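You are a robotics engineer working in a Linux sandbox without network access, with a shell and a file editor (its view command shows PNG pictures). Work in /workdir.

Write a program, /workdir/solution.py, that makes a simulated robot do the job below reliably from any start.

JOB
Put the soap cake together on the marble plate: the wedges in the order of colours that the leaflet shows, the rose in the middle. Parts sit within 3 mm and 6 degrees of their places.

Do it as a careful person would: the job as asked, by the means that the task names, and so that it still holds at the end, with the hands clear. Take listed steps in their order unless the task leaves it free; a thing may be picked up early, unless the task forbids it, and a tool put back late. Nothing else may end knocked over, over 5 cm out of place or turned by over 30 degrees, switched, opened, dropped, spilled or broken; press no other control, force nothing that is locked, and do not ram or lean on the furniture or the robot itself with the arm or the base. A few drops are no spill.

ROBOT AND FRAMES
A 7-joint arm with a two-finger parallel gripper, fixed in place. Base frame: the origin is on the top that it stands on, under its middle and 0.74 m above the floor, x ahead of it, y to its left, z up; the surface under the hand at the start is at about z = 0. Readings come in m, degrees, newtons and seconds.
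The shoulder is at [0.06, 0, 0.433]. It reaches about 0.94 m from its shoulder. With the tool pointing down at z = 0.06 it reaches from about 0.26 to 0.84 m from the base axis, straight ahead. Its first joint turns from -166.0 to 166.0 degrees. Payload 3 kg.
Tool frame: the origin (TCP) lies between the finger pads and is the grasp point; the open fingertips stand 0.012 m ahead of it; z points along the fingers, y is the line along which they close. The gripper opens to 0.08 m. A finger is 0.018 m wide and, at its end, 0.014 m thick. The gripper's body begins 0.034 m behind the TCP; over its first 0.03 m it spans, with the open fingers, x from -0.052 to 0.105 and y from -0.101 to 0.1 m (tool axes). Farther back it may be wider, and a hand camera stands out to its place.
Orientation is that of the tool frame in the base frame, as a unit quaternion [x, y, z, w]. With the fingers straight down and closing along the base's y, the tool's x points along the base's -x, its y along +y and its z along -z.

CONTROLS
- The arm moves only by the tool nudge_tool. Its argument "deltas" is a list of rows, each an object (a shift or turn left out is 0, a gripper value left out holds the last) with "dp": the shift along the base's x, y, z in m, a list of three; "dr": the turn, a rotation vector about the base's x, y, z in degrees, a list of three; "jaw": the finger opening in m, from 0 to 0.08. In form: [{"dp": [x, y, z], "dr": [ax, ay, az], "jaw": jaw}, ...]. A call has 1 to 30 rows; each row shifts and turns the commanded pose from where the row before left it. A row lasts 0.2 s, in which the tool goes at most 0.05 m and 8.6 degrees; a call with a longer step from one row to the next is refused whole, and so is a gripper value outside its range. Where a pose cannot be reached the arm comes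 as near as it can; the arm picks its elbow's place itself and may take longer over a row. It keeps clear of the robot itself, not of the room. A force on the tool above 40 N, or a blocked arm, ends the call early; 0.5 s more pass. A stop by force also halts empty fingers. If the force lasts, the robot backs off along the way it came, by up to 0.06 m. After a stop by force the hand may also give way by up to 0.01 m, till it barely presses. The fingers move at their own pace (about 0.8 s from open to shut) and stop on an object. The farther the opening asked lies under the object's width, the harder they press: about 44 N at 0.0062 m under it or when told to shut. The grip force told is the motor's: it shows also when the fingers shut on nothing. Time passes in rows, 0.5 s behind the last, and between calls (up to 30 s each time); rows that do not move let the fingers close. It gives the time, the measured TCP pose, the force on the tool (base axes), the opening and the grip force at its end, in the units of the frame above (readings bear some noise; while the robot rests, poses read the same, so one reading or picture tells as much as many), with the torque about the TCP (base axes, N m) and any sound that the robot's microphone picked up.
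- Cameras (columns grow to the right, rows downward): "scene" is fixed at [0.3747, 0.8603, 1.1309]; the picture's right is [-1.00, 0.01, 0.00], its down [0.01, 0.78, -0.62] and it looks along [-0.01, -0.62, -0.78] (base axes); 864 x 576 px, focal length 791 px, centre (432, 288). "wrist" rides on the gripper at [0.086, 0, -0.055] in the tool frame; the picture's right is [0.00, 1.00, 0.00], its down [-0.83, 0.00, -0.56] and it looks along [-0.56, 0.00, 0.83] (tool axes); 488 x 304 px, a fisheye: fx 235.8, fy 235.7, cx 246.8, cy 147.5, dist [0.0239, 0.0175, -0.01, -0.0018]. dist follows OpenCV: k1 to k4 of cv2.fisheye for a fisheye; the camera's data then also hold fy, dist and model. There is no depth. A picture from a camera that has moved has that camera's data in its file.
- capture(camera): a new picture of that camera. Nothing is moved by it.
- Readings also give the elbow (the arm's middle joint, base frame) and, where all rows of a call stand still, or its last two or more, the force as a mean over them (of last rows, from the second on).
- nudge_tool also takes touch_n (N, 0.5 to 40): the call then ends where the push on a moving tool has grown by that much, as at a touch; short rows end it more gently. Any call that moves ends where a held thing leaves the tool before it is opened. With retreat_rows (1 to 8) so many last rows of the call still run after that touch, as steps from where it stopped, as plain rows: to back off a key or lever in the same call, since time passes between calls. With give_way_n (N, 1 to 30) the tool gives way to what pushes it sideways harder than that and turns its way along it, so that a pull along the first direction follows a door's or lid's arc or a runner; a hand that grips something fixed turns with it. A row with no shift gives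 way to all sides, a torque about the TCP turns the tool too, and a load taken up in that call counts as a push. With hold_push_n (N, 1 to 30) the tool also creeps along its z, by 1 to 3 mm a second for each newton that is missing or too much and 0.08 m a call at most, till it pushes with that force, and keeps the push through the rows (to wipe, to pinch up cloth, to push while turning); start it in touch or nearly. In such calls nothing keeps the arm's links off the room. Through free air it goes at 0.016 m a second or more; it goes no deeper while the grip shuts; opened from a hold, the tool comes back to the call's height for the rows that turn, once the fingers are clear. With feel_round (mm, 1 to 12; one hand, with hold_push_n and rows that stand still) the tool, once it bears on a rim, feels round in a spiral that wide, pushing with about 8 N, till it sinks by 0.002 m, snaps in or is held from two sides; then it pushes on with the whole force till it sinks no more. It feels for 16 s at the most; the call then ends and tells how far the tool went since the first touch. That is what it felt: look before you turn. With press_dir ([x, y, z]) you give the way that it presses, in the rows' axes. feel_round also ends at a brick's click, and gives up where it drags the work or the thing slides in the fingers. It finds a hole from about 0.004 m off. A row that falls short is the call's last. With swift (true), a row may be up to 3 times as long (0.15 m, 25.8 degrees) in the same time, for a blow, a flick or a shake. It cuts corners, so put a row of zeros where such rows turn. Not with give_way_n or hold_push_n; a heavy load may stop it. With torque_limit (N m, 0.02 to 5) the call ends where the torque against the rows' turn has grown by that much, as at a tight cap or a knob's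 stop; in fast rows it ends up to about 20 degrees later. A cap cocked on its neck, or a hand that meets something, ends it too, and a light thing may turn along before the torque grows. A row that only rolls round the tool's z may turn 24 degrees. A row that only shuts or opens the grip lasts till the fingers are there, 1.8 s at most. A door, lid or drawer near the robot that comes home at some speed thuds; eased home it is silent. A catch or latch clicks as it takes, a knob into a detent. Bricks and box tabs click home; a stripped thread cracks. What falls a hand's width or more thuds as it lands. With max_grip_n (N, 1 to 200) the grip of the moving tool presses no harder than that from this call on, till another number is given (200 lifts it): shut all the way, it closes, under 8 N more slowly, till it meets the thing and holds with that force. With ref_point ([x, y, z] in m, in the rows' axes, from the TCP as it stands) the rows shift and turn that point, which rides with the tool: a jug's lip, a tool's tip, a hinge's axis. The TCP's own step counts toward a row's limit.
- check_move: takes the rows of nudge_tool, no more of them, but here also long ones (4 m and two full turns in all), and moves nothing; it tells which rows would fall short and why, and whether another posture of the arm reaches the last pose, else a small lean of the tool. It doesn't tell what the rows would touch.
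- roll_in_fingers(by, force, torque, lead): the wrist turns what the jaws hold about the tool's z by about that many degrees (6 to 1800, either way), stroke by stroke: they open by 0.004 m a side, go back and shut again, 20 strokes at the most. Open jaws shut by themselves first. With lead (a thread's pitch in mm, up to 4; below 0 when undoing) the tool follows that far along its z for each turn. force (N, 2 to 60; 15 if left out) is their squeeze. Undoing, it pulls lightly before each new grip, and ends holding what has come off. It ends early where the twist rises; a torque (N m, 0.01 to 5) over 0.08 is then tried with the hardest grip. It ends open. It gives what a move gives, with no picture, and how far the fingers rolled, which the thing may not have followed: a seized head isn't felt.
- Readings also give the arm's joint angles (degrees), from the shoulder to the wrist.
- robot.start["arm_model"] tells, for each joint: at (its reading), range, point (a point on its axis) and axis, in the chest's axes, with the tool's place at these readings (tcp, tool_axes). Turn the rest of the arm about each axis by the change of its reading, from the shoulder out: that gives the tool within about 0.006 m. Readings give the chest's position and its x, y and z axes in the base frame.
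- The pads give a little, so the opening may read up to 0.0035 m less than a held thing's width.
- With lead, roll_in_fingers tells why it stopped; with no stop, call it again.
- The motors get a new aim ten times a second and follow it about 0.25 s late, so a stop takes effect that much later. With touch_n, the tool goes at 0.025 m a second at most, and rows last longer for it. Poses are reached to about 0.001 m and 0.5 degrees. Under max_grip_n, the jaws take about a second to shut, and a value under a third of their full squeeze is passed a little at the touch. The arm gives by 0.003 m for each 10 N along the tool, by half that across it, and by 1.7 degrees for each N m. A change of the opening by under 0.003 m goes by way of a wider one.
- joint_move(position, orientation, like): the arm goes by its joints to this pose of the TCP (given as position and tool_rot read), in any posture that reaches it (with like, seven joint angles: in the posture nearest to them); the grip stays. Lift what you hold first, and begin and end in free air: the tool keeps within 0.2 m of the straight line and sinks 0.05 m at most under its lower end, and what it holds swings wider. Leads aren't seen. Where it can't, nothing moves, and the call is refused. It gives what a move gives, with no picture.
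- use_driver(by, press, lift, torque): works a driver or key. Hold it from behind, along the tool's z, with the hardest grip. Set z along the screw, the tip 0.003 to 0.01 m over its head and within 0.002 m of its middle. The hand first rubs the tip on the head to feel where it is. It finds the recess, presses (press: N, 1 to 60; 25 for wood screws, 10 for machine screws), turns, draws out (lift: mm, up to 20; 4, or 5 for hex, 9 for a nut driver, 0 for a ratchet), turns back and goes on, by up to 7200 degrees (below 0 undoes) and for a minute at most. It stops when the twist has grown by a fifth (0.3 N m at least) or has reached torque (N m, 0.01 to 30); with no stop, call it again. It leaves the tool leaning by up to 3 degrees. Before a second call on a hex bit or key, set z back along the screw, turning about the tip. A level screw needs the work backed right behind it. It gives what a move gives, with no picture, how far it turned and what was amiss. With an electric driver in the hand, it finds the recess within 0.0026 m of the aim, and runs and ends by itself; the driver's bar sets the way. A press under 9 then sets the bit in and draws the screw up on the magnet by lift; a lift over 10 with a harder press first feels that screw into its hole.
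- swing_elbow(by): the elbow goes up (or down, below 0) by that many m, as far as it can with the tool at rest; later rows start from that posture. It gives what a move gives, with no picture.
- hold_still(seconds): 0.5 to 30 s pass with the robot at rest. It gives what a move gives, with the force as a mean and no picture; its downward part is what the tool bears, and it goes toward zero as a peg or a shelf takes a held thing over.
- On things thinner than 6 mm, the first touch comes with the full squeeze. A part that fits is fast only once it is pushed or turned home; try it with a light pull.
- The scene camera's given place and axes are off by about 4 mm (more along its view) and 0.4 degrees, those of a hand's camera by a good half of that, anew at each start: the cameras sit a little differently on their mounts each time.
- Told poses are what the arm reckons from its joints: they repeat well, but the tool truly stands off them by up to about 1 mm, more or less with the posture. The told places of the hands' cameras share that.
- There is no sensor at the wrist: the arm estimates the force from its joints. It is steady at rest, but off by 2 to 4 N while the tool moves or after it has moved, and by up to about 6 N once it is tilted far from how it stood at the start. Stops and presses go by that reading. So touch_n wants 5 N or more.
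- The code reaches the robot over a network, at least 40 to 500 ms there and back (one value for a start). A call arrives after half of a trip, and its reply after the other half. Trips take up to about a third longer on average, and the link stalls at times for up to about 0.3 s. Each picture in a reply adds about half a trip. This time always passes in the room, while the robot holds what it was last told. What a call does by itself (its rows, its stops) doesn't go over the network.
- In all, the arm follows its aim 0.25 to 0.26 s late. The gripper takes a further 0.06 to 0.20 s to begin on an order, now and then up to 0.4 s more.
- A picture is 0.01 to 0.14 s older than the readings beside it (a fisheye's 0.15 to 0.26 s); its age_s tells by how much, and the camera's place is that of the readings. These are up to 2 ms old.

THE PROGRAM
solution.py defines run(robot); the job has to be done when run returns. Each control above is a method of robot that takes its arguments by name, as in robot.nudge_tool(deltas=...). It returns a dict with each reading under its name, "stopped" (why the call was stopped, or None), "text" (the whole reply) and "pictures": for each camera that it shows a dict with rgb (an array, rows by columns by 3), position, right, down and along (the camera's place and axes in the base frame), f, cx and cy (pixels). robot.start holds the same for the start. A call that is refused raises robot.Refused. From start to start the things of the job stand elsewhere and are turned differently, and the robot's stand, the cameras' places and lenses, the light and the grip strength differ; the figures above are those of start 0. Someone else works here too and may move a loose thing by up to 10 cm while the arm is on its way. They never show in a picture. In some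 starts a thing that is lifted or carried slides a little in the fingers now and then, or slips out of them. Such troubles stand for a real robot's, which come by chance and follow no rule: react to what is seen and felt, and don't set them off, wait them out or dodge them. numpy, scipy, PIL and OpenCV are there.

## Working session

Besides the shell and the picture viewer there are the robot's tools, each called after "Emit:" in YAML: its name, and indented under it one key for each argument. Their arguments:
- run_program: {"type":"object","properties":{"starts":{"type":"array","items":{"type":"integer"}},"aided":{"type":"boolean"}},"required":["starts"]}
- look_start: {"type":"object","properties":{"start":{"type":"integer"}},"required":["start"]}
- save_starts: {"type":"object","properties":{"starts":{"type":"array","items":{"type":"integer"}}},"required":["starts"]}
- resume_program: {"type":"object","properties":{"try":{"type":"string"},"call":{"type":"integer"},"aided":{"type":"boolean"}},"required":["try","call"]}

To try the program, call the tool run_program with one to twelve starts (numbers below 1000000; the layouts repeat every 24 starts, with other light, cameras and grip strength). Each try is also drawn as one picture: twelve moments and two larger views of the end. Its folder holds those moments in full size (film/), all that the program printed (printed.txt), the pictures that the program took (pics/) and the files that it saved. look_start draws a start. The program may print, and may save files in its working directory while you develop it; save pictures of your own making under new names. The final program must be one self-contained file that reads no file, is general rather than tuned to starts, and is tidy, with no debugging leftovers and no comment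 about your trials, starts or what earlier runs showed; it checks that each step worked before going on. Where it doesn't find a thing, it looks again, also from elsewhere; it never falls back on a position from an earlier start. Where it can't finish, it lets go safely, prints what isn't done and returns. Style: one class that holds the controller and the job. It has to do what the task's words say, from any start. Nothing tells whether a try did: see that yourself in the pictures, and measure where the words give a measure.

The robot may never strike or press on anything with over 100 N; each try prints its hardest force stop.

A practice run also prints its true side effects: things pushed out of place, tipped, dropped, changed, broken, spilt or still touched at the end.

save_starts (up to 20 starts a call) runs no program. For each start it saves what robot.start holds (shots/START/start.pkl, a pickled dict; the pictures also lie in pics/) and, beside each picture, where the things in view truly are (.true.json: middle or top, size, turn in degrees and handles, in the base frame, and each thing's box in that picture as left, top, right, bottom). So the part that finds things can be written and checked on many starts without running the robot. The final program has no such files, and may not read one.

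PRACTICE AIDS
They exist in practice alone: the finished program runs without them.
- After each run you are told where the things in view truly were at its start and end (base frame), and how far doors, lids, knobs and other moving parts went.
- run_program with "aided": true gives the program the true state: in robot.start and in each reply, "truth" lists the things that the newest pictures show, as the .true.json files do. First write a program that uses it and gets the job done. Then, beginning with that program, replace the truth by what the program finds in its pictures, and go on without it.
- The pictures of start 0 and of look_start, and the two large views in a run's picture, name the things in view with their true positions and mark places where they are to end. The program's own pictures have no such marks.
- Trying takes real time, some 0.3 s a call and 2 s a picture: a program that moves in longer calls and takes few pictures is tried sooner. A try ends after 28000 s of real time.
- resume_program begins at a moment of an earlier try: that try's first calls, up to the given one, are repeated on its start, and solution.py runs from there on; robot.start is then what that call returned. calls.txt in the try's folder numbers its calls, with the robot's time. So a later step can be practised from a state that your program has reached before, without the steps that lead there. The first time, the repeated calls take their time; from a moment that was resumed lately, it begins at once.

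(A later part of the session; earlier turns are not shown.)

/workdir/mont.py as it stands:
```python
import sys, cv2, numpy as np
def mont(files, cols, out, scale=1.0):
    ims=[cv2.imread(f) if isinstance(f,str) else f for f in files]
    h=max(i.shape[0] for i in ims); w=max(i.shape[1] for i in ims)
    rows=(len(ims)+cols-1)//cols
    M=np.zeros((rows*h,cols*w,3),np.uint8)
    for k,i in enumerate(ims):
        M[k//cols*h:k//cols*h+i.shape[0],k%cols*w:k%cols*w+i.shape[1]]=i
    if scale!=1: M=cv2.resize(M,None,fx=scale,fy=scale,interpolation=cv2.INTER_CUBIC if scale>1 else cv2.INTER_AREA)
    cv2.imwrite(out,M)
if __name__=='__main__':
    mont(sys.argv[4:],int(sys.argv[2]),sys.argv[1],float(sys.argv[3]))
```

View /workdir/v/a.png

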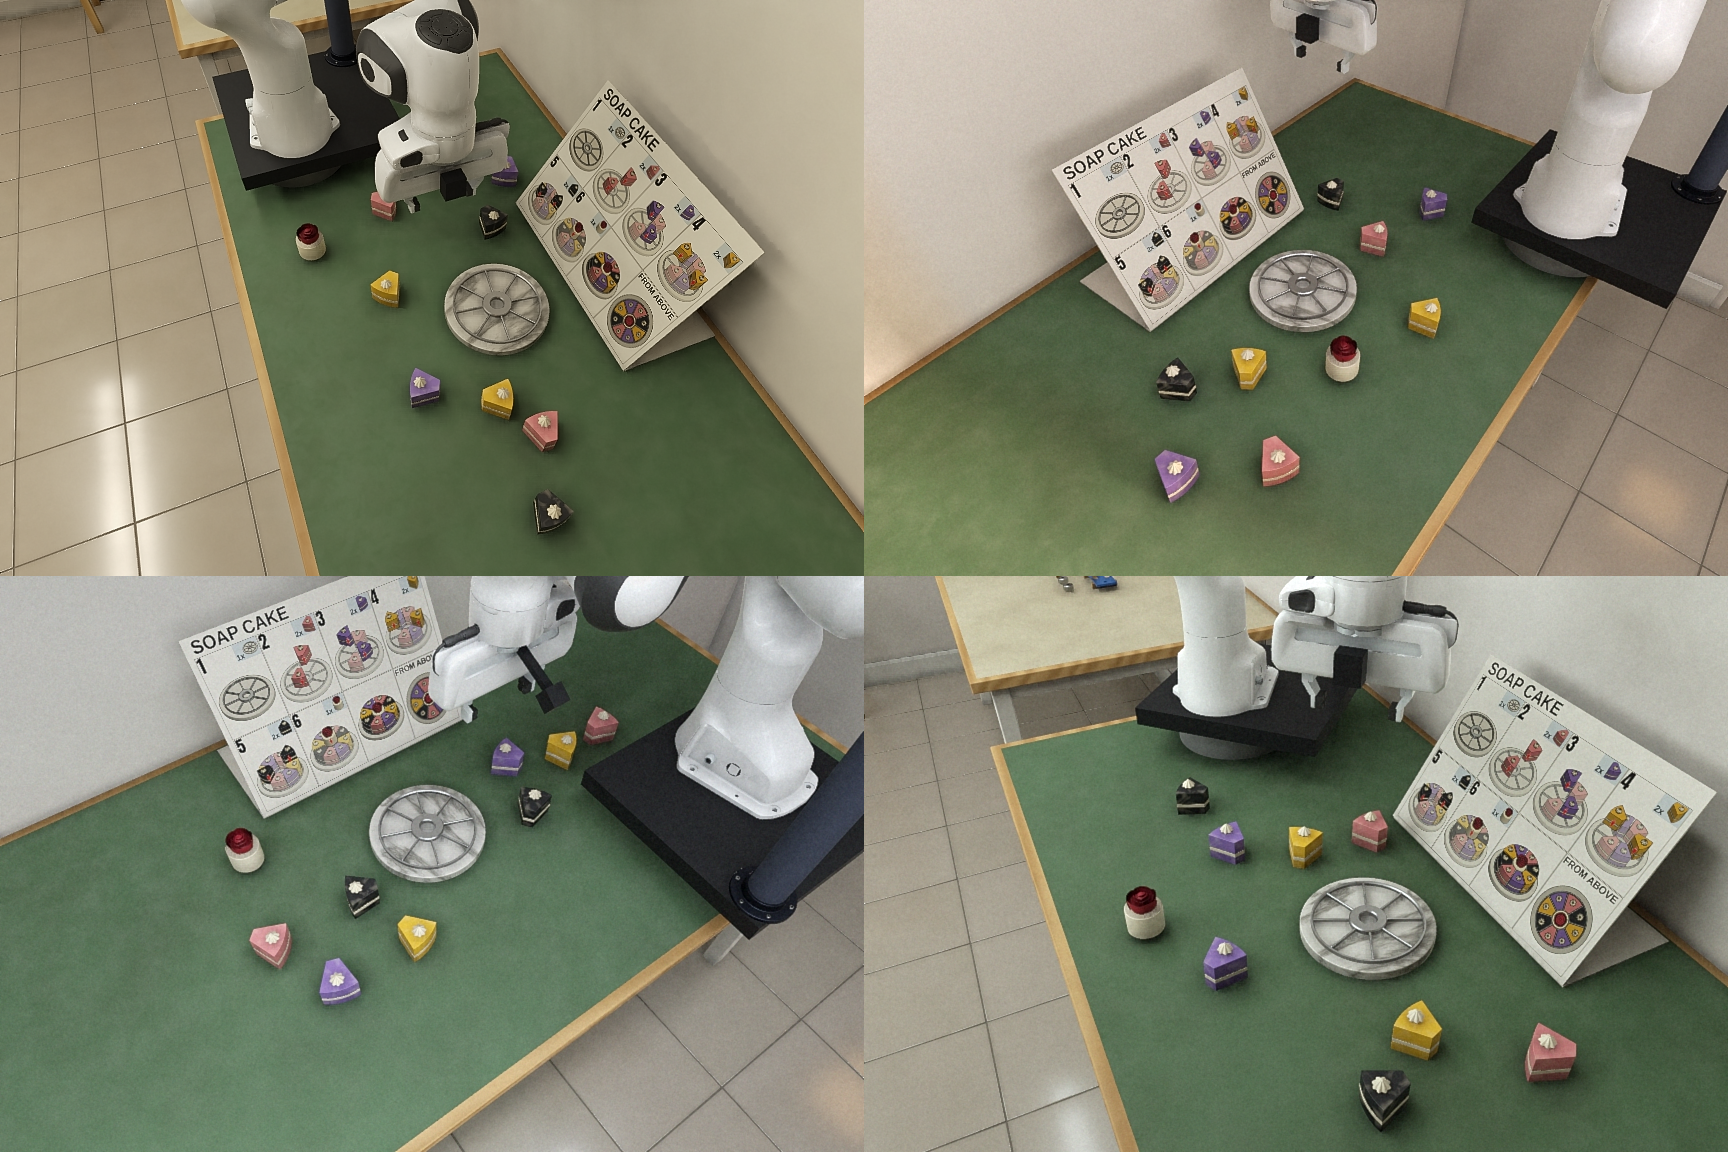

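View /workdir/v/b.png

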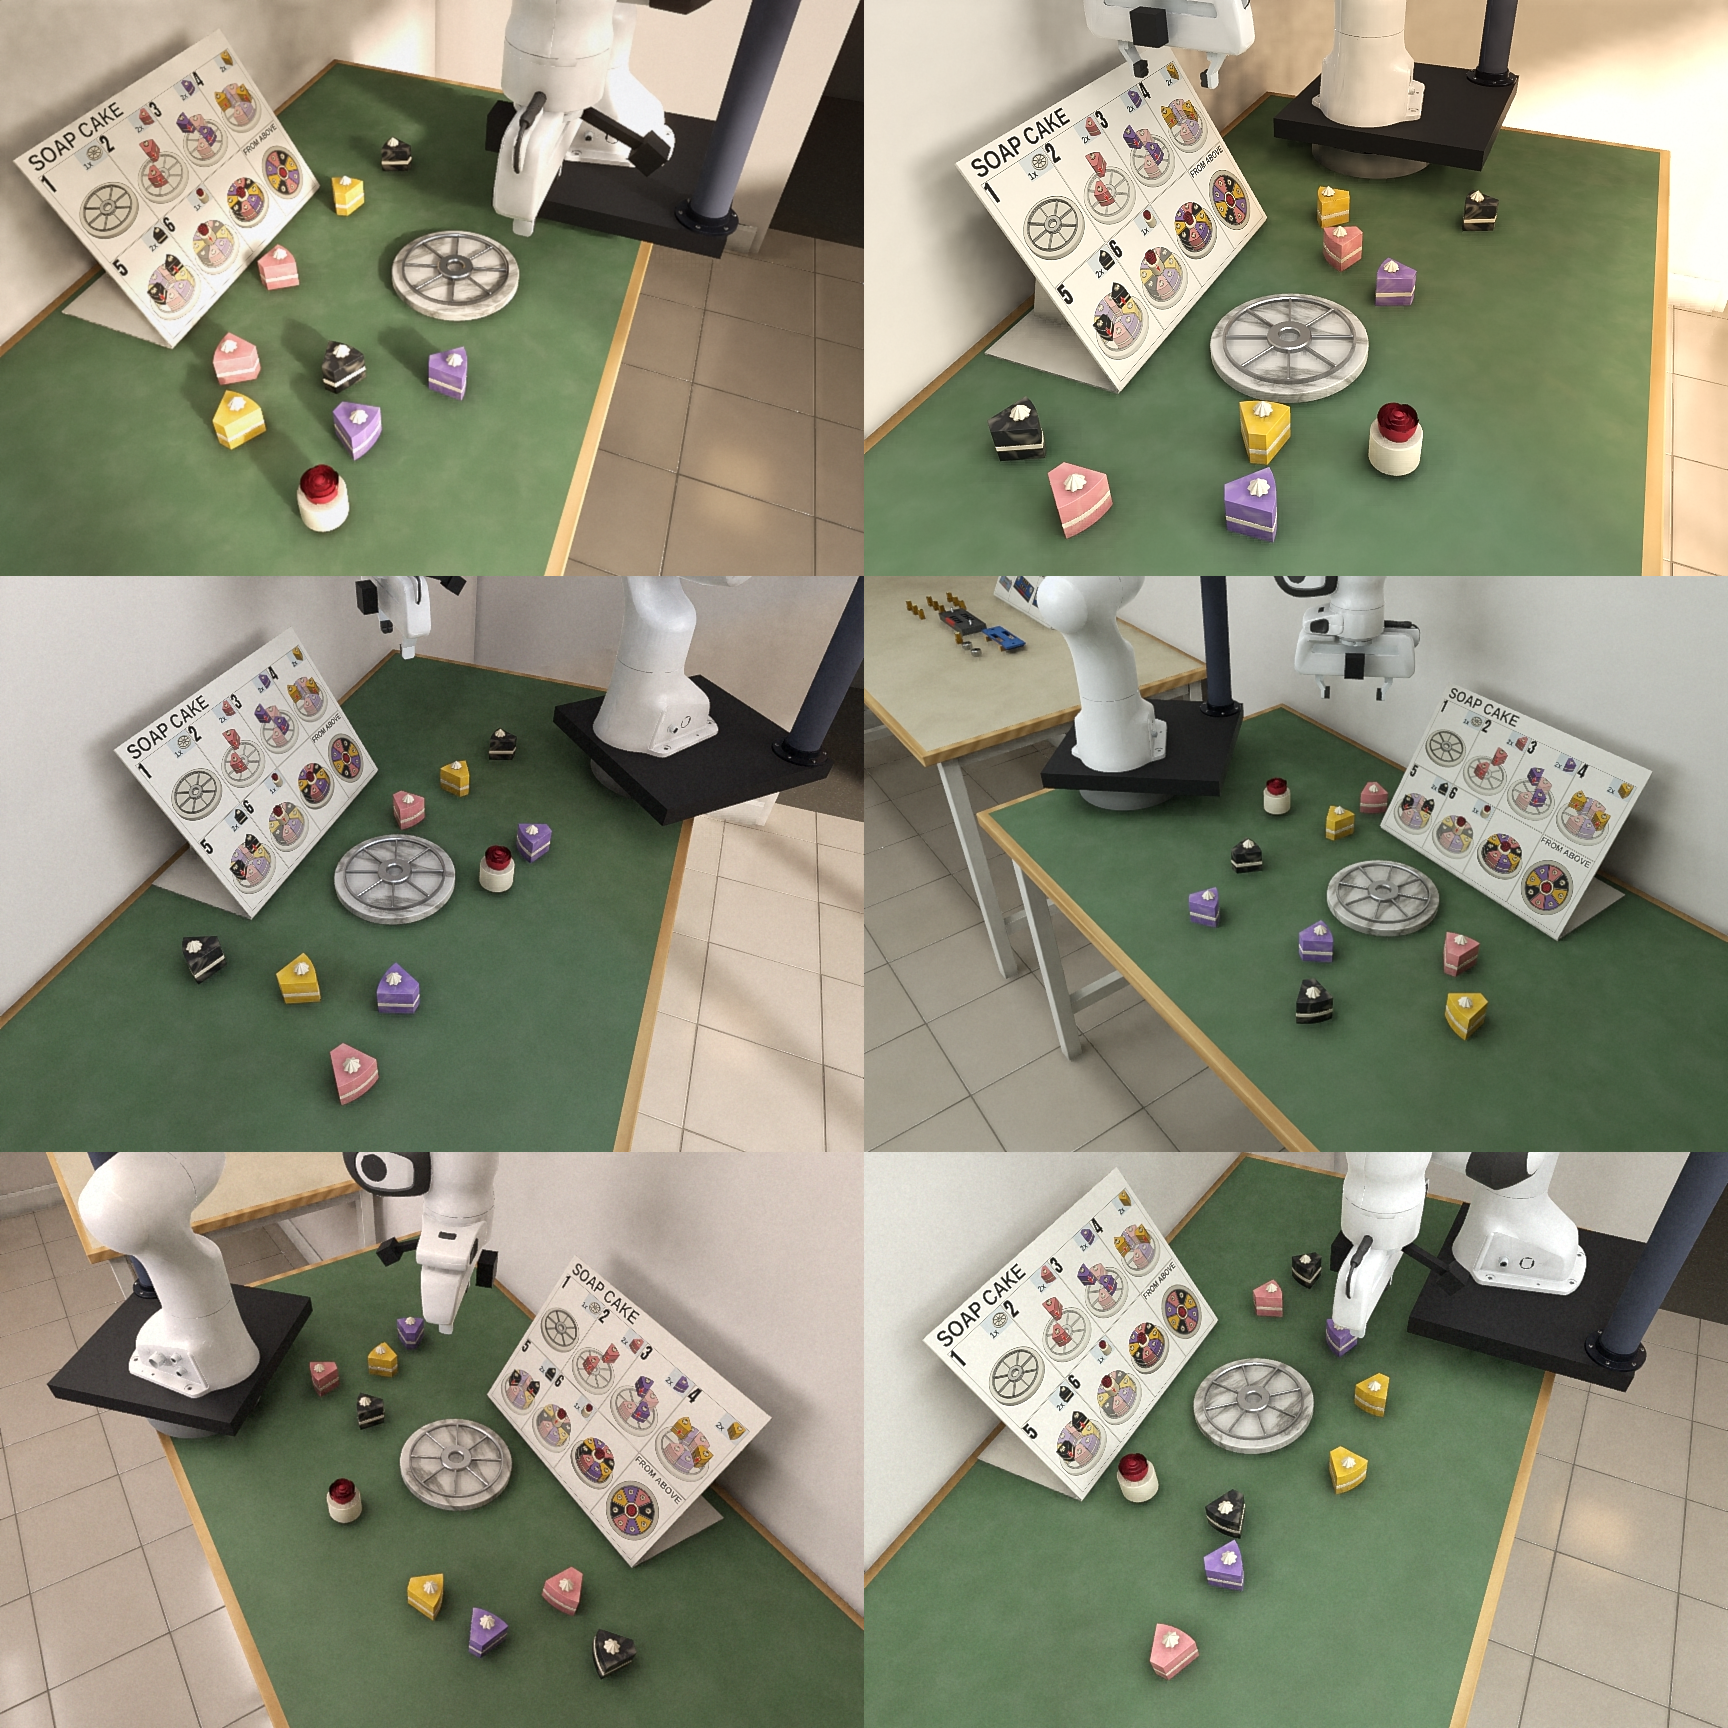

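View /workdir/v/c.png

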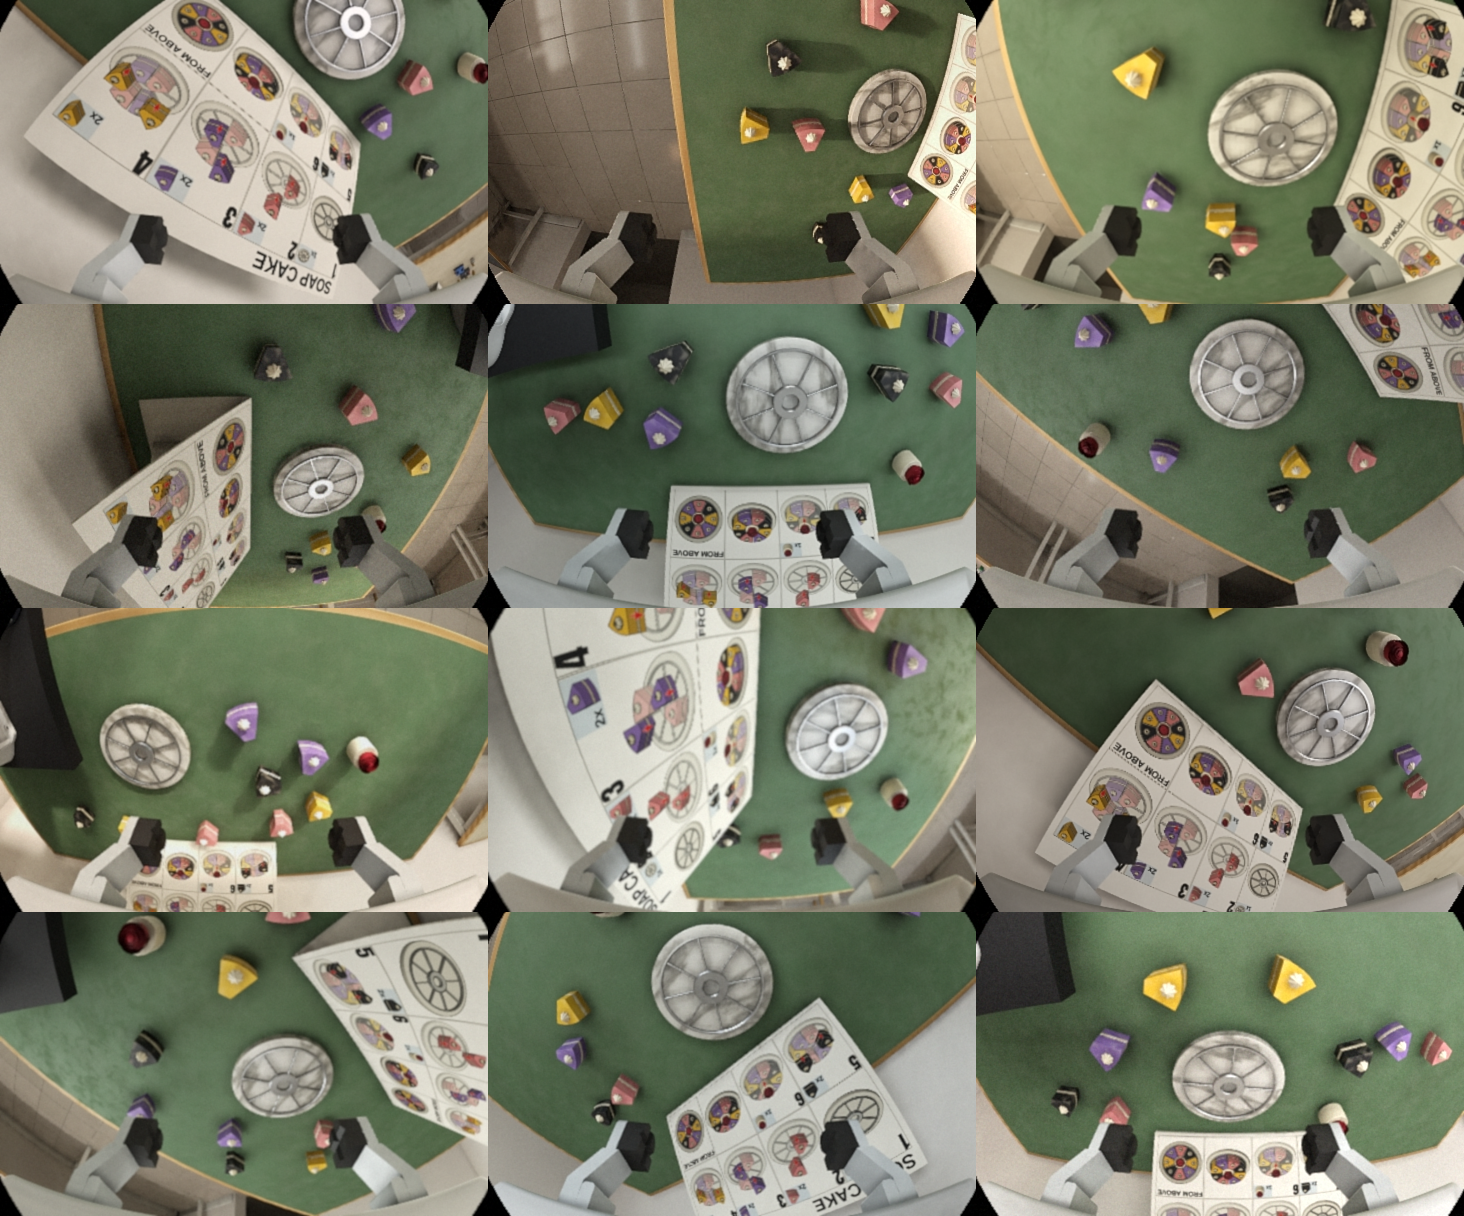

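```bash
cd /workdir; cat > t1.py <<'E'
import json,pickle,numpy as np,cv2
from mont import mont
def proj(c,P):
    d=P-c['position']; x=d@c['right'];y=d@c['down'];z=d@c['along']
    return np.stack([c['cx']+c['f']*x/z,c['cy']+c['f']*y/z],-1)
out=[]
for i in range(12):
    t=json.load(open(f'shots/{i}/pics/000_scene.true.json'))['things']+json.load(open(f'shots/{i}/pics/000_wrist.true.json'))['things']
    s=pickle.load(open(f'shots/{i}/start.pkl','rb'))
    c=s['pictures']['scene']
    L=[x for x in t if 'leaflet' in x['name']]
    if not L: continue
    L=L[0]; a=np.radians(L['yaw']); ex=np.array([np.cos(a),np.sin(a),0]); ey=np.array([-np.sin(a),np.cos(a),0])
    C=np.array(L['centre']); b=C-ey*0.0965; b[2]=0; up=ey*0.193+np.array([0,0,.265]); Hh=np.linalg.norm(up); up/=Hh
    u,v=np.meshgrid(np.arange(-0.23,0.23,0.0006),np.arange(Hh+.02,-0.02,-0.0006))
    P=b+u[...,None]*ex+v[...,None]*up
    q=proj(c,P).astype(np.float32)
    out.append(cv2.remap(c['rgb'][...,::-1],q[...,0],q[...,1],cv2.INTER_CUBIC)); print(i)
mont(out[:6],2,'v/a.png')
E
python3 t1.py
```

```text
0
2
3
4
5
7
8
9
10
```

View /workdir/v/a.png

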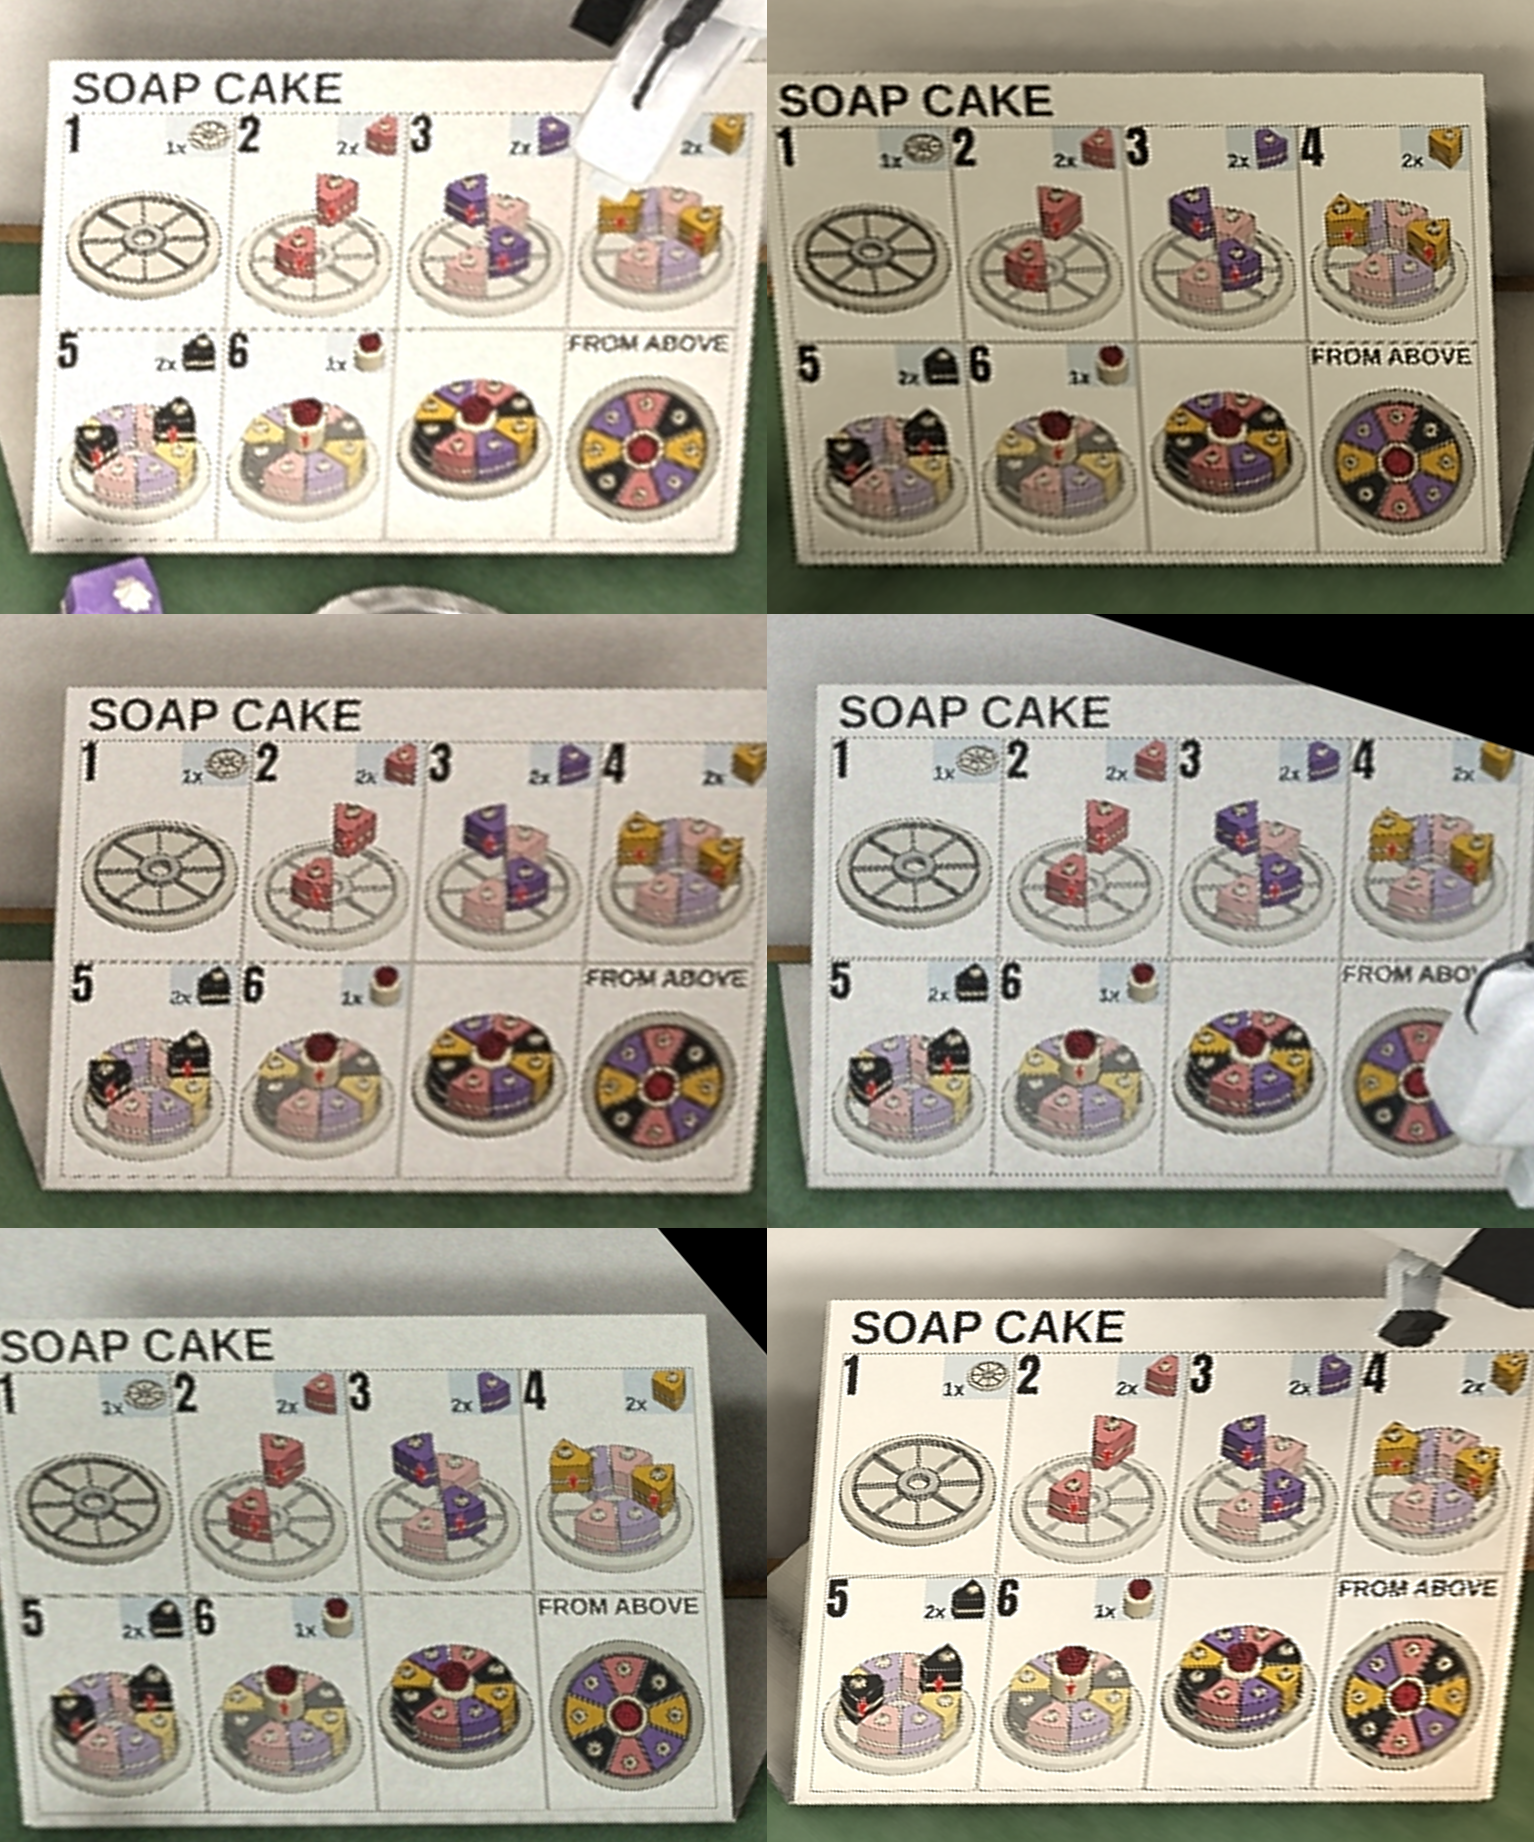

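```bash
cd /workdir; python3 - <<'E'
import json,pickle,numpy as np
for i in range(12):
    t=json.load(open(f'shots/{i}/pics/000_scene.true.json'))['things']
    s=pickle.load(open(f'shots/{i}/start.pkl','rb'))
    m=s['arm_model']; sh=np.array(m['point'][0])+s['chest position']
    d=sorted(round(float(np.hypot(*(np.array(x['centre'][:2])-sh[:2]))),3) for x in t if 'leaf' not in x['name'])
    print(i,sh,s['chest position'],s['chest axes'][0],s['joint angles'],d)
    w=s['pictures']['wrist']; print('    ',w['f'],w['fy'],w['cx'],w['cy'],w['dist'])
E
```

```text
0 [0.06  0.    0.433] [-0.0, -0.0, 0.433] [1.0, -0.0002, 0.0] [17.9, -13.0, -38.0, 146.9, -11.7, 43.9, -10.9] [0.134, 0.207, 0.301, 0.309, 0.337, 0.445, 0.474, 0.519, 0.675, 0.711]
     235.8 235.7 246.8 147.5 [ 0.0239  0.0175 -0.01   -0.0018]
1 [6.000e-02 2.000e-04 4.332e-01] [0.0, 0.0002, 0.4332] [1.0, -0.0004, 0.0] [15.6, -17.0, -41.1, 146.8, -15.2, 47.2, -13.7] [0.195, 0.295, 0.299, 0.397, 0.5, 0.529, 0.532, 0.689, 0.764, 0.85]
     235.8 235.7 246.8 147.5 [ 0.0239  0.0175 -0.01   -0.0018]
2 [0.06  0.    0.433] [-0.0, -0.0, 0.433] [1.0, 0.0, 0.0] [22.5, 0.4, 0.0, 151.0, 0.0, 28.6, 22.5] [0.219, 0.236, 0.39, 0.433, 0.44, 0.542, 0.6, 0.677, 0.763, 0.859]
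     235.8 235.7 246.8 147.5 [ 0.0239  0.0175 -0.01   -0.0018]
3 [ 5.99e-02 -1.00e-04  4.33e-01] [-0.0001, -0.0001, 0.433] [1.0, 0.0, 0.0] [-72.5, -2.3, -0.9, 141.5, -0.1, 40.8, -73.4] [0.236, 0.32, 0.333, 0.435, 0.478, 0.492, 0.625, 0.674, 0.731, 0.795]
     235.8 235.7 246.8 147.5 [ 0.0239  0.0175 -0.01   -0.0018]
4 [6.010e-02 1.000e-04 4.329e-01] [0.0001, 0.0001, 0.4329] [1.0, 0.0004, 0.0] [66.3, -12.1, 2.7, 156.5, 1.0, 35.6, 68.1] [0.205, 0.249, 0.308, 0.337, 0.487, 0.579, 0.62, 0.708, 0.772, 0.782]
     235.8 235.7 246.8 147.5 [ 0.0239  0.0175 -0.01   -0.0018]
5 [0.06   0.     0.4328] [-0.0, 0.0, 0.4328] [1.0, 0.0, 0.0] [42.7, 1.7, 0.8, 131.9, 0.0, 46.4, 43.5] [0.215, 0.343, 0.381, 0.406, 0.515, 0.562, 0.6, 0.762, 0.826, 0.858]
     235.8 235.7 246.8 147.5 [ 0.0239  0.0175 -0.01   -0.0018]
6 [ 6.000e-02 -1.000e-04  4.332e-01] [0.0, -0.0001, 0.4332] [1.0, 0.0, 0.0] [96.5, 4.4, -1.4, 130.2, 0.2, 45.3, 94.9] [0.32, 0.338, 0.408, 0.525, 0.554, 0.595, 0.654, 0.677, 0.735, 0.756]
     235.8 235.7 246.8 147.5 [ 0.0239  0.0175 -0.01   -0.0018]
7 [0.0599 0.     0.4329] [-0.0001, 0.0, 0.4329] [1.0, 0.0, 0.0] [24.6, -9.3, -41.1, 150.1, -10.1, 37.4, -8.1] [0.197, 0.264, 0.305, 0.396, 0.516, 0.678, 0.684, 0.772, 0.776, 0.813]
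     235.8 235.7 246.8 147.5 [ 0.0239  0.0175 -0.01   -0.0018]
8 [0.06   0.     0.4332] [-0.0, -0.0, 0.4332] [1.0, -0.0002, 0.0] [16.5, -11.4, -28.6, 149.2, -8.3, 41.5, -5.7] [0.237, 0.29, 0.321, 0.396, 0.432, 0.511, 0.657, 0.739, 0.781, 0.82]
     235.8 235.7 246.8 147.5 [ 0.0239  0.0175 -0.01   -0.0018]
9 [0.06   0.     0.4329] [0.0, -0.0, 0.4329] [1.0, 0.0, 0.0] [77.6, -1.1, 1.0, 142.2, 0.0, 38.9, 78.5] [0.32, 0.354, 0.431, 0.452, 0.511, 0.604, 0.606, 0.702, 0.781, 0.86]
     235.8 235.7 246.8 147.5 [ 0.0239  0.0175 -0.01   -0.0018]
10 [ 6.02e-02 -1.00e-04  4.33e-01] [0.0002, -0.0001, 0.433] [1.0, 0.0, 0.0] [0.1, -10.7, -0.6, 149.6, -0.2, 41.1, -0.4] [0.179, 0.271, 0.299, 0.347, 0.377, 0.448, 0.551, 0.65, 0.701, 0.799]
     235.8 235.7 246.8 147.5 [ 0.0239  0.0175 -0.01   -0.0018]
11 [0.0601 0.     0.4329] [0.0001, 0.0, 0.4329] [1.0, 0.0004, 0.0] [71.9, -6.3, 3.6, 154.5, 0.8, 31.8, 74.8] [0.291, 0.326, 0.338, 0.397, 0.49, 0.492, 0.65, 0.716, 0.717, 0.843]
     235.8 235.7 246.8 147.5 [ 0.0239  0.0175 -0.01   -0.0018]
```

```bash
cd /workdir; cat > explib.py <<'E'
import numpy as np, pickle, time
from scipy.spatial.transform import Rotation as Rot
def down(yaw, tilt=0.0):
    # yaw: direction of tool x in base (deg); tilt about tool y
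    a=np.radians(yaw); x=np.array([np.cos(a),np.sin(a),0]); z=np.array([0,0,-1.]); y=np.cross(z,x)
    return np.stack([x,y,z],1)@Rot.from_euler('y',tilt,degrees=True).as_matrix()
class A:
    def __init__(s,robot):
        s.r=robot; s.last=robot.start; s.p=np.array(s.last['position']); s.R=Rot.from_quat(s.last['tool_rot']).as_matrix(); s.log=[]
    def go(s,p,R=None,jaw=None,step=0.04,**k):
        R=s.R if R is None else R
        dp=np.array(p)-s.p; dr=Rot.from_matrix(R@s.R.T).as_rotvec(degrees=True)
        n=int(max(1,np.ceil(np.linalg.norm(dp)/step),np.ceil(np.linalg.norm(dr)/8)))
        rows=[dict(dp=(dp/n).tolist(),dr=(dr/n).tolist()) for _ in range(n)]
        if jaw is not None: rows[0]['jaw']=jaw
        for i in range(0,n,30):
            t=time.time()
            s.last=s.r.nudge_tool(deltas=rows[i:i+30],**k)
        s.p=np.array(p,float); s.R=R
        L=s.last
        print('go',np.round(p,4),'->',L['position'],'rot err',np.round(Rot.from_matrix(Rot.from_quat(L['tool_rot']).as_matrix()@R.T).as_rotvec(degrees=True),2),L['stopped'],L['joint angles'],L['wrist_force'],L['finger_gap'],L['grasp_force'],list(L.get('pictures',{})),L['clock'])
        return L
    def snap(s,cam='wrist',tag=''):
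        L=s.r.capture(camera=cam); L=dict(L); L['tag']=tag; s.log.append(L); return L
    def save(s): pickle.dump(s.log,open('log.pkl','wb'))
E
cat explib.py > solution.py; cat >> solution.py <<'E'
def run(robot):
    a=A(robot)
    L=a.go([0.48,-0.1,0.3],down(180)); print(L['text']); print(L.keys())
    L=a.snap(); print(L['text']); print(L.keys())
    print(robot.check_move(deltas=[dict(dp=[0.5,0,-0.2])]))
    def view(c,yaw,tilt,d,tag):
        R=down(yaw,tilt); al=R@np.array([-0.563,0,0.8264]); cam=np.array(c)-al*d
        a.go(cam-R@np.array([0.086,0,-0.055]),R); a.snap(tag=tag)
    c=[0.506,-0.04,0.02]
    view(c,180,0,0.2,'plate'); view(c,180,0,0.15,'plate'); view(c,180,34,0.17,'plate'); view(c,140,0,0.15,'plate')
    a.go([0.5,-0.2,0.15],down(180))
    c=[0.522,-0.301,0.03]
    view(c,180,0,0.14,'w'); view(c,180,34,0.12,'w'); view(c,120,0,0.14,'w'); view(c,90,0,0.14,'w');view(c,90,-30,0.15,'w')
    a.go([0.42,-0.25,0.15],down(180))
    c=[0.355,-0.183,0.04]
    view(c,180,0,0.15,'r'); view(c,180,34,0.13,'r'); view(c,120,-25,0.15,'r')
    a.go([0.42,-0.25,0.15],down(180),jaw=0.055); a.snap(); a.snap('scene')
    a.go([0.42,-0.25,0.15],down(90)); a.snap(); a.snap('scene')
    a.save()
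E
```

```text
(no output)
```

Emit:
run_program:
  starts: [10]
  aided: true

```text
start 10: the program ran to its end; ended at 35 s after 35 calls; force stops 0; side effects: none; picture: runs/003_start10/film.png
truly, at the start (base frame, m): marble plate middle [0.506, -0.04, 0.012], turned 34.0 degrees; pink soap wedge middle [0.719, -0.239, 0.029], turned -113.0 degrees; purple soap wedge middle [0.34, 0.253, 0.029], turned 107.0 degrees; yellow soap wedge middle [0.522, -0.301, 0.029], turned 1.0 degrees; black soap wedge middle [0.33, 0.025, 0.029], turned -164.0 degrees; pink soap wedge middle [0.217, 0.087, 0.029], turned -142.0 degrees; purple soap wedge middle [0.616, -0.338, 0.029], turned 75.0 degrees; yellow soap wedge middle [0.314, 0.158, 0.029], turned 160.0 degrees; black soap wedge middle [0.793, -0.319, 0.029], turned -163.0 degrees; soap rose middle [0.355, -0.183, 0.036], turned -178.0 degrees; soap cake leaflet middle [0.739, 0.052, 0.133], turned -47.0 degrees
truly, at the end (base frame, m): marble plate middle [0.506, -0.04, 0.012], turned 34.0 degrees; pink soap wedge middle [0.719, -0.239, 0.029], turned -113.0 degrees; yellow soap wedge middle [0.522, -0.301, 0.029], turned 1.0 degrees; purple soap wedge middle [0.616, -0.338, 0.029], turned 75.0 degrees; black soap wedge middle [0.793, -0.319, 0.029], turned -163.0 degrees; soap rose middle [0.355, -0.183, 0.036], turned -178.0 degrees; soap cake leaflet middle [0.739, 0.052, 0.133], turned -47.0 degrees
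.5076, -0.0396, 0.0889] rot err [ 0.    0.11 -0.11] None [-2.5, 29.9, -1.5, 142.4, 5.2, 7.8, -8.9] [-2.2, -2.4, -0.2] 0.08 0.1 [] 4.1
go [ 0.5458 -0.04    0.0963] -> [0.5456, -0.0402, 0.0968] rot err [-0.25 -0.03 -0.04] None [1.1, 41.9, -5.2, 109.3, 1.3, 62.8, -4.6] [-0.6, -0.6, 0.2] 0.08 0.1 [] 5.8
go [ 0.5072 -0.041   0.089 ] -> [0.5077, -0.0411, 0.0896] rot err [ 0.32 -0.12 -0.13] None [3.7, 30.2, -5.1, 141.9, 19.9, 8.4, 19.6] [0.7, -0.7, 0.5] 0.08 0.0 [] 7.9
go [ 0.5  -0.2   0.15] -> [0.5001, -0.199, 0.1514] rot err [ 0.23 -0.11  0.34] None [-21.0, 21.8, -2.8, 139.5, 3.9, 18.8, -27.6] [-1.2, -1.0, 1.2] 0.08 0.0 [] 9.8
go [ 0.5292 -0.301   0.0907] -> [0.529, -0.3004, 0.0913] rot err [ 0.23 -0.    0.  ] None [-29.9, 38.1, -2.3, 121.8, 4.6, 20.3, -36.1] [-0.7, 1.2, -0.4] 0.08 0.0 [] 11.2
go [ 0.562  -0.301   0.0563] -> [0.5622, -0.301, 0.0571] rot err [ 0.22 -0.17 -0.07] None [-17.5, 59.1, -11.2, 84.1, -4.6, 68.4, -23.2] [1.3, -0.8, -0.6] 0.08 0.0 [] 12.8
go [ 0.5256 -0.3072  0.0907] -> [0.5257, -0.3073, 0.0919] rot err [ 0.06  0.1  -0.16] None [-18.3, 39.3, -12.8, 120.8, 22.1, 22.1, 11.3] [1.3, -0.2, -0.5] 0.08 0.0 [] 15.3
go [ 0.522  -0.3082  0.0907] -> [0.5224, -0.3074, 0.0917] rot err [ 0.16 -0.16  0.  ] None [-12.8, 40.2, -17.7, 120.8, 30.6, 23.2, 35.0] [-0.9, 0.2, -0.8] 0.08 0.0 [] 16.8
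go [ 0.522  -0.2679  0.0905] -> [0.5227, -0.2665, 0.0912] rot err [-0.18  0.02  0.08] None [25.2, 53.4, -40.6, 130.8, 27.9, 2.9, 60.4] [-1.4, 0.8, -0.7] 0.08 0.0 [] 18.4
go [ 0.42 -0.25  0.15] -> [0.4205, -0.2492, 0.1514] rot err [0.   0.11 0.34] None [-45.9, 17.8, 9.1, 147.7, -11.0, 14.9, -27.0] [-0.6, -1.7, -0.1] 0.08 0.2 [] 21.5
go [ 0.3566 -0.183   0.109 ] -> [0.3573, -0.1822, 0.1105] rot err [-0.11 -0.11  0.11] None [-34.7, 19.9, -0.9, 160.8, -16.7, -0.8, -18.9] [-1.1, 0.2, -1.2] 0.08 0.2 [] 22.7
go [ 0.3949 -0.183   0.0763] -> [0.3956, -0.1818, 0.0782] rot err [ 0.07 -0.03  0.22] None [-19.7, 33.4, -3.9, 132.9, -15.2, 46.3, -10.1] [-1.5, -0.4, 0.5] 0.08 0.1 [] 24.4
go [ 0.3411 -0.159   0.1032] -> [0.3413, -0.1584, 0.1049] rot err [ 0.19 -0.09 -0.34] None [71.9, 63.2, -52.8, 157.2, 135.1, 30.2, -40.6] [-1.5, -1.4, 0.9] 0.08 0.0 [] 29.1
go [ 0.42 -0.25  0.15] -> [0.4203, -0.249, 0.1514] rot err [0.   0.   0.23] None [50.4, 71.1, -74.6, 140.4, 89.2, 65.7, -87.5] [-0.5, -0.1, -0.4] 0.0549 0.1 [] 31.6
go [ 0.42 -0.25  0.15] -> [0.4208, -0.2489, 0.1507] rot err [-0.24  0.08 -0.08] None [50.6, 71.5, -74.6, 140.3, 89.4, 65.9, 3.1] [-0.4, -0.4, -1.1] 0.0549 0.0 [] 34.8
```

```bash
cd /workdir; ls runs/003_start10 runs/003_start10/pics; head -c 5000 runs/003_start10/printed.txt; cat runs/003_start10/calls.txt | head -8; python3 mont.py v/a.png 2 1.7 $(ls runs/003_start10/pics/*wrist.png | sed -n 3,8p); python3 mont.py v/b.png 2 1.7 $(ls runs/003_start10/pics/*wrist.png | sed -n 9,16p)
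```

```text
runs/003_start10:
calls.txt
film
film.png
log.pkl
pics
printed.txt
solution.py

runs/003_start10/pics:
000_scene.json
000_scene.png
000_wrist.json
000_wrist.png
002_wrist.json
002_wrist.png
005_wrist.json
005_wrist.png
007_wrist.json
007_wrist.png
010_wrist.json
010_wrist.png
012_wrist.json
012_wrist.png
016_wrist.json
016_wrist.png
018_wrist.json
018_wrist.png
020_wrist.json
020_wrist.png
023_wrist.json
023_wrist.png
025_wrist.json
025_wrist.png
029_wrist.json
029_wrist.png
031_wrist.json
031_wrist.png
034_wrist.json
034_wrist.png
036_wrist.json
036_wrist.png
037_scene.json
037_scene.png
039_wrist.json
039_wrist.png
040_scene.json
040_scene.png
go [ 0.48 -0.1   0.3 ] -> [0.4795, -0.1004, 0.2996] rot err [ 0.11 -0.   -0.11] None [-5.6, -7.5, -8.1, 149.2, -1.6, 38.3, -12.3] [-1.2, -0.8, -1.9] 0.08 0.1 [] 1.3
clock: 1.3
position: [0.4795, -0.1004, 0.2996]
tool_rot: [0.001, 1.0, 0.001, 0.0]
wrist_force: [-1.2, -0.8, -1.9]
moment: [0.13, -0.01, -0.08]
finger_gap: 0.08
grasp_force: 0.1
joint angles: [-5.6, -7.5, -8.1, 149.2, -1.6, 38.3, -12.3]
elbow: [0.0979, -0.015, 0.7569]
joints allow a turn about the tool's z of: [130.0, -200.0]
chest position: [0.0002, -0.0001, 0.433]
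chest axes: [[1.0, -0.0001, 0.0], [0.0001, 1.0, 0.0], [0.0, 0.0, 1.0]]
dict_keys(['stopped', 'text', 'clock', 'position', 'tool_rot', 'wrist_force', 'moment', 'finger_gap', 'grasp_force', 'joint angles', 'elbow', "joints allow a turn about the tool's z of", 'chest position', 'chest axes', 'truth', 'pictures'])
taken
dict_keys(['stopped', 'text', 'taken', 'truth', 'pictures', 'tag'])
{'stopped': None, 'text': 'would fall short: row 1 (row 1: the arm is stretched; short by 0.132 m and 0.0 degrees; no clear posture reaches the last pose from here)', 'would fall short': 'row 1 (row 1: the arm is stretched; short by 0.132 m and 0.0 degrees; no clear posture reaches the last pose from here)', 'truth': [{'name': 'marble plate', 'centre': [0.506, -0.04, 0.012], 'size': [0.192, 0.192, 0.024], 'yaw': 34.0, 'tilt': 0, 'foot_top_z': [0.0, 0.024]}, {'name': 'pink soap wedge', 'centre': [0.719, -0.239, 0.029], 'size': [0.048, 0.054, 0.058], 'yaw': -113.0, 'tilt': 0, 'foot_top_z': [0.0, 0.058]}, {'name': 'purple soap wedge', 'centre': [0.34, 0.253, 0.029], 'size': [0.048, 0.054, 0.058], 'yaw': 107.0, 'tilt': 0, 'foot_top_z': [0.0, 0.058]}, {'name': 'yellow soap wedge', 'centre': [0.522, -0.301, 0.029], 'size': [0.048, 0.054, 0.058], 'yaw': 1.0, 'tilt': 0, 'foot_top_z': [0.0, 0.058]}, {'name': 'black soap wedge', 'centre': [0.33, 0.025, 0.029], 'size': [0.048, 0.054, 0.058], 'yaw': -164.0, 'tilt': 0, 'foot_top_z': [0.0, 0.058]}, {'name': 'pink soap wedge', 'centre': [0.217, 0.087, 0.029], 'size': [0.048, 0.054, 0.058], 'yaw': -142.0, 'tilt': 0, 'foot_top_z': [0.0, 0.058]}, {'name': 'purple soap wedge', 'centre': [0.616, -0.338, 0.029], 'size': [0.048, 0.054, 0.058], 'yaw': 75.0, 'tilt': 0, 'foot_top_z': [0.0, 0.058]}, {'name': 'yellow soap wedge', 'centre': [0.314, 0.158, 0.029], 'size':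 [0.048, 0.054, 0.058], 'yaw': 160.0, 'tilt': 0, 'foot_top_z': [0.0, 0.058]}, {'name': 'black soap wedge', 'centre': [0.793, -0.319, 0.029], 'size': [0.048, 0.054, 0.058], 'yaw': -163.0, 'tilt': 0, 'foot_top_z': [0.0, 0.058]}, {'name': 'soap rose', 'centre': [0.355, -0.183, 0.036], 'size': [0.052, 0.052, 0.072], 'yaw': -178.0, 'tilt': 0, 'foot_top_z': [0.0, 0.072]}, {'name': 'soap cake leaflet', 'centre': [0.739, 0.052, 0.133], 'size': [0.42, 0.193, 0.265], 'yaw': -47.0, 'tilt': 0, 'foot_top_z': [0.0, 0.265]}], 'pictures': {}}
go [ 0.4794 -0.04    0.1303] -> [0.4789, -0.0394, 0.1304] rot err [-0.11  0.11 -0.11] None [-1.8, 20.1, -2.6, 150.0, 4.7, 10.0, -8.8] [0.3, -1.5, -0.8] 0.08 0.0 [] 3.0
go [ 0.5076 -0.04    0.089 ] -> [0.5076, -0.0396, 0.0889] rot err [ 0.    0.11 -0.11] None [-2.5, 29.9, -1.5, 142.4, 5.2, 7.8, -8.9] [-2.2, -2.4, -0.2] 0.08 0.1 [] 4.1
go [ 0.5458 -0.04    0.0963] -> [0.5456, -0.0402, 0.0968] rot err [-0.25 -0.03 -0.04] None [1.1, 41.9, -5.2, 109.3, 1.3, 62.8, -4.6] [-0.6, -0.6, 0.2] 0.08 0.1 [] 5.8
go [ 0.5072 -0.041   0.089 ] -> [0.5077, -0.0411, 0.0896] rot err [ 0.32 -0.12 -0.13] None [3.7, 30.2, -5.1, 141.9, 19.9, 8.4, 19.6] [0.7, -0.7, 0.5] 0.08 0.0 [] 7.9
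go [ 0.5  -0.2   0.15] -> [0.5001, -0.199, 0.1514] rot err [ 0.23 -0.11  0.34] None [-21.0, 21.8, -2.8, 139.5, 3.9, 18.8, -27.6] [-1.2, -1.0, 1.2] 0.08 0.0 [] 9.8
go [ 0.5292 -0.301   0.0907] -> [0.529, -0.3004, 0.0913] rot err [ 0.23 -0.    0.  ] None [-29.9, 38.1, -2.3, 121.8, 4.6, 20.3, -36.1] [-0.7, 1.2, -0.4] 0.08 0.0 [] 11.2
go [ 0.562  -0.301   0.0563] -> [0.5622, -0.301, 0.0571] rot err [ 0.22 -0.17 -0.07] None [-17.5, 59.1, -11.2, 84.1, -4.6, 68.4, -23.2] [1.3, -0.8, -0.6] 0.08 0.0 [] 12.8
go [ 0.5256 -0.3072  0.0907] -> [0.5257, -0.3073, 0.0919] rot err [ 0.06  0.1  -0.16] None [-18.3, 39.3, -12.8, 120.8, 22.1, 22.1, 11.3] [1.3, -0.2, -0.5] 0.08 0.0 [] 15.3
go [ 0.522  -0.3082  0.0907] -> [0.5224, -0.3074, 0.0917] rot err [ 0.16 -0.16  0.  ] None [-12.8, 40.2, -17.7, 120.8, 30.6, 23.2, 35.0] [-0.9, 0.2, -0.8] 0.08 0.0 [] 16.8
go [ 0.522  -0.2679  0.0905] -> [0.5227, -0.2665, 0.0912] rot err [-0.18  0.02  0.08] None [25.2, 53.4, -40.6, 130.8, 27.9, 2.9, 60.4] [-1.4, 0.8, -0.7] 0.08 0.0 [] 18.4
go [ 0.42 -0.25  0.15] -> [0.4205, -0.2492, 0.1514] rot err [0.   0.11 0.34] None [-45.9, 17.8, 9.1, 147.7, -11.0, 14.9, -27.0] [-0.6, -1.7, -0.1] 0.08 0.2 [] 21.5
go [ 0.3566 -0.183   0.109 ] -> [0.3573, -0.1822, 0.1105] rot err [-0.11 -0.11  0.11] None [-34.7, 19.9, -0.9, 160.8, -16.7, -0.8, -18.9] [-1.1, 0.2, -1.2] 0.08 0.2 [] 22.7
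go [ 0.3949 -0.183   0.0763] -> [0.3956, -0.1818, 0.0782] rot err [ 0.07 -0.03  0.22] None [-19.7, 33.4, -3.1 1.3 s nudge_tool
2 1.4 s capture
3 1.5 s check_move
4 3.0 s nudge_tool
5 3.1 s capture
6 4.1 s nudge_tool
7 4.2 s capture
8 5.8 s nudge_tool
```

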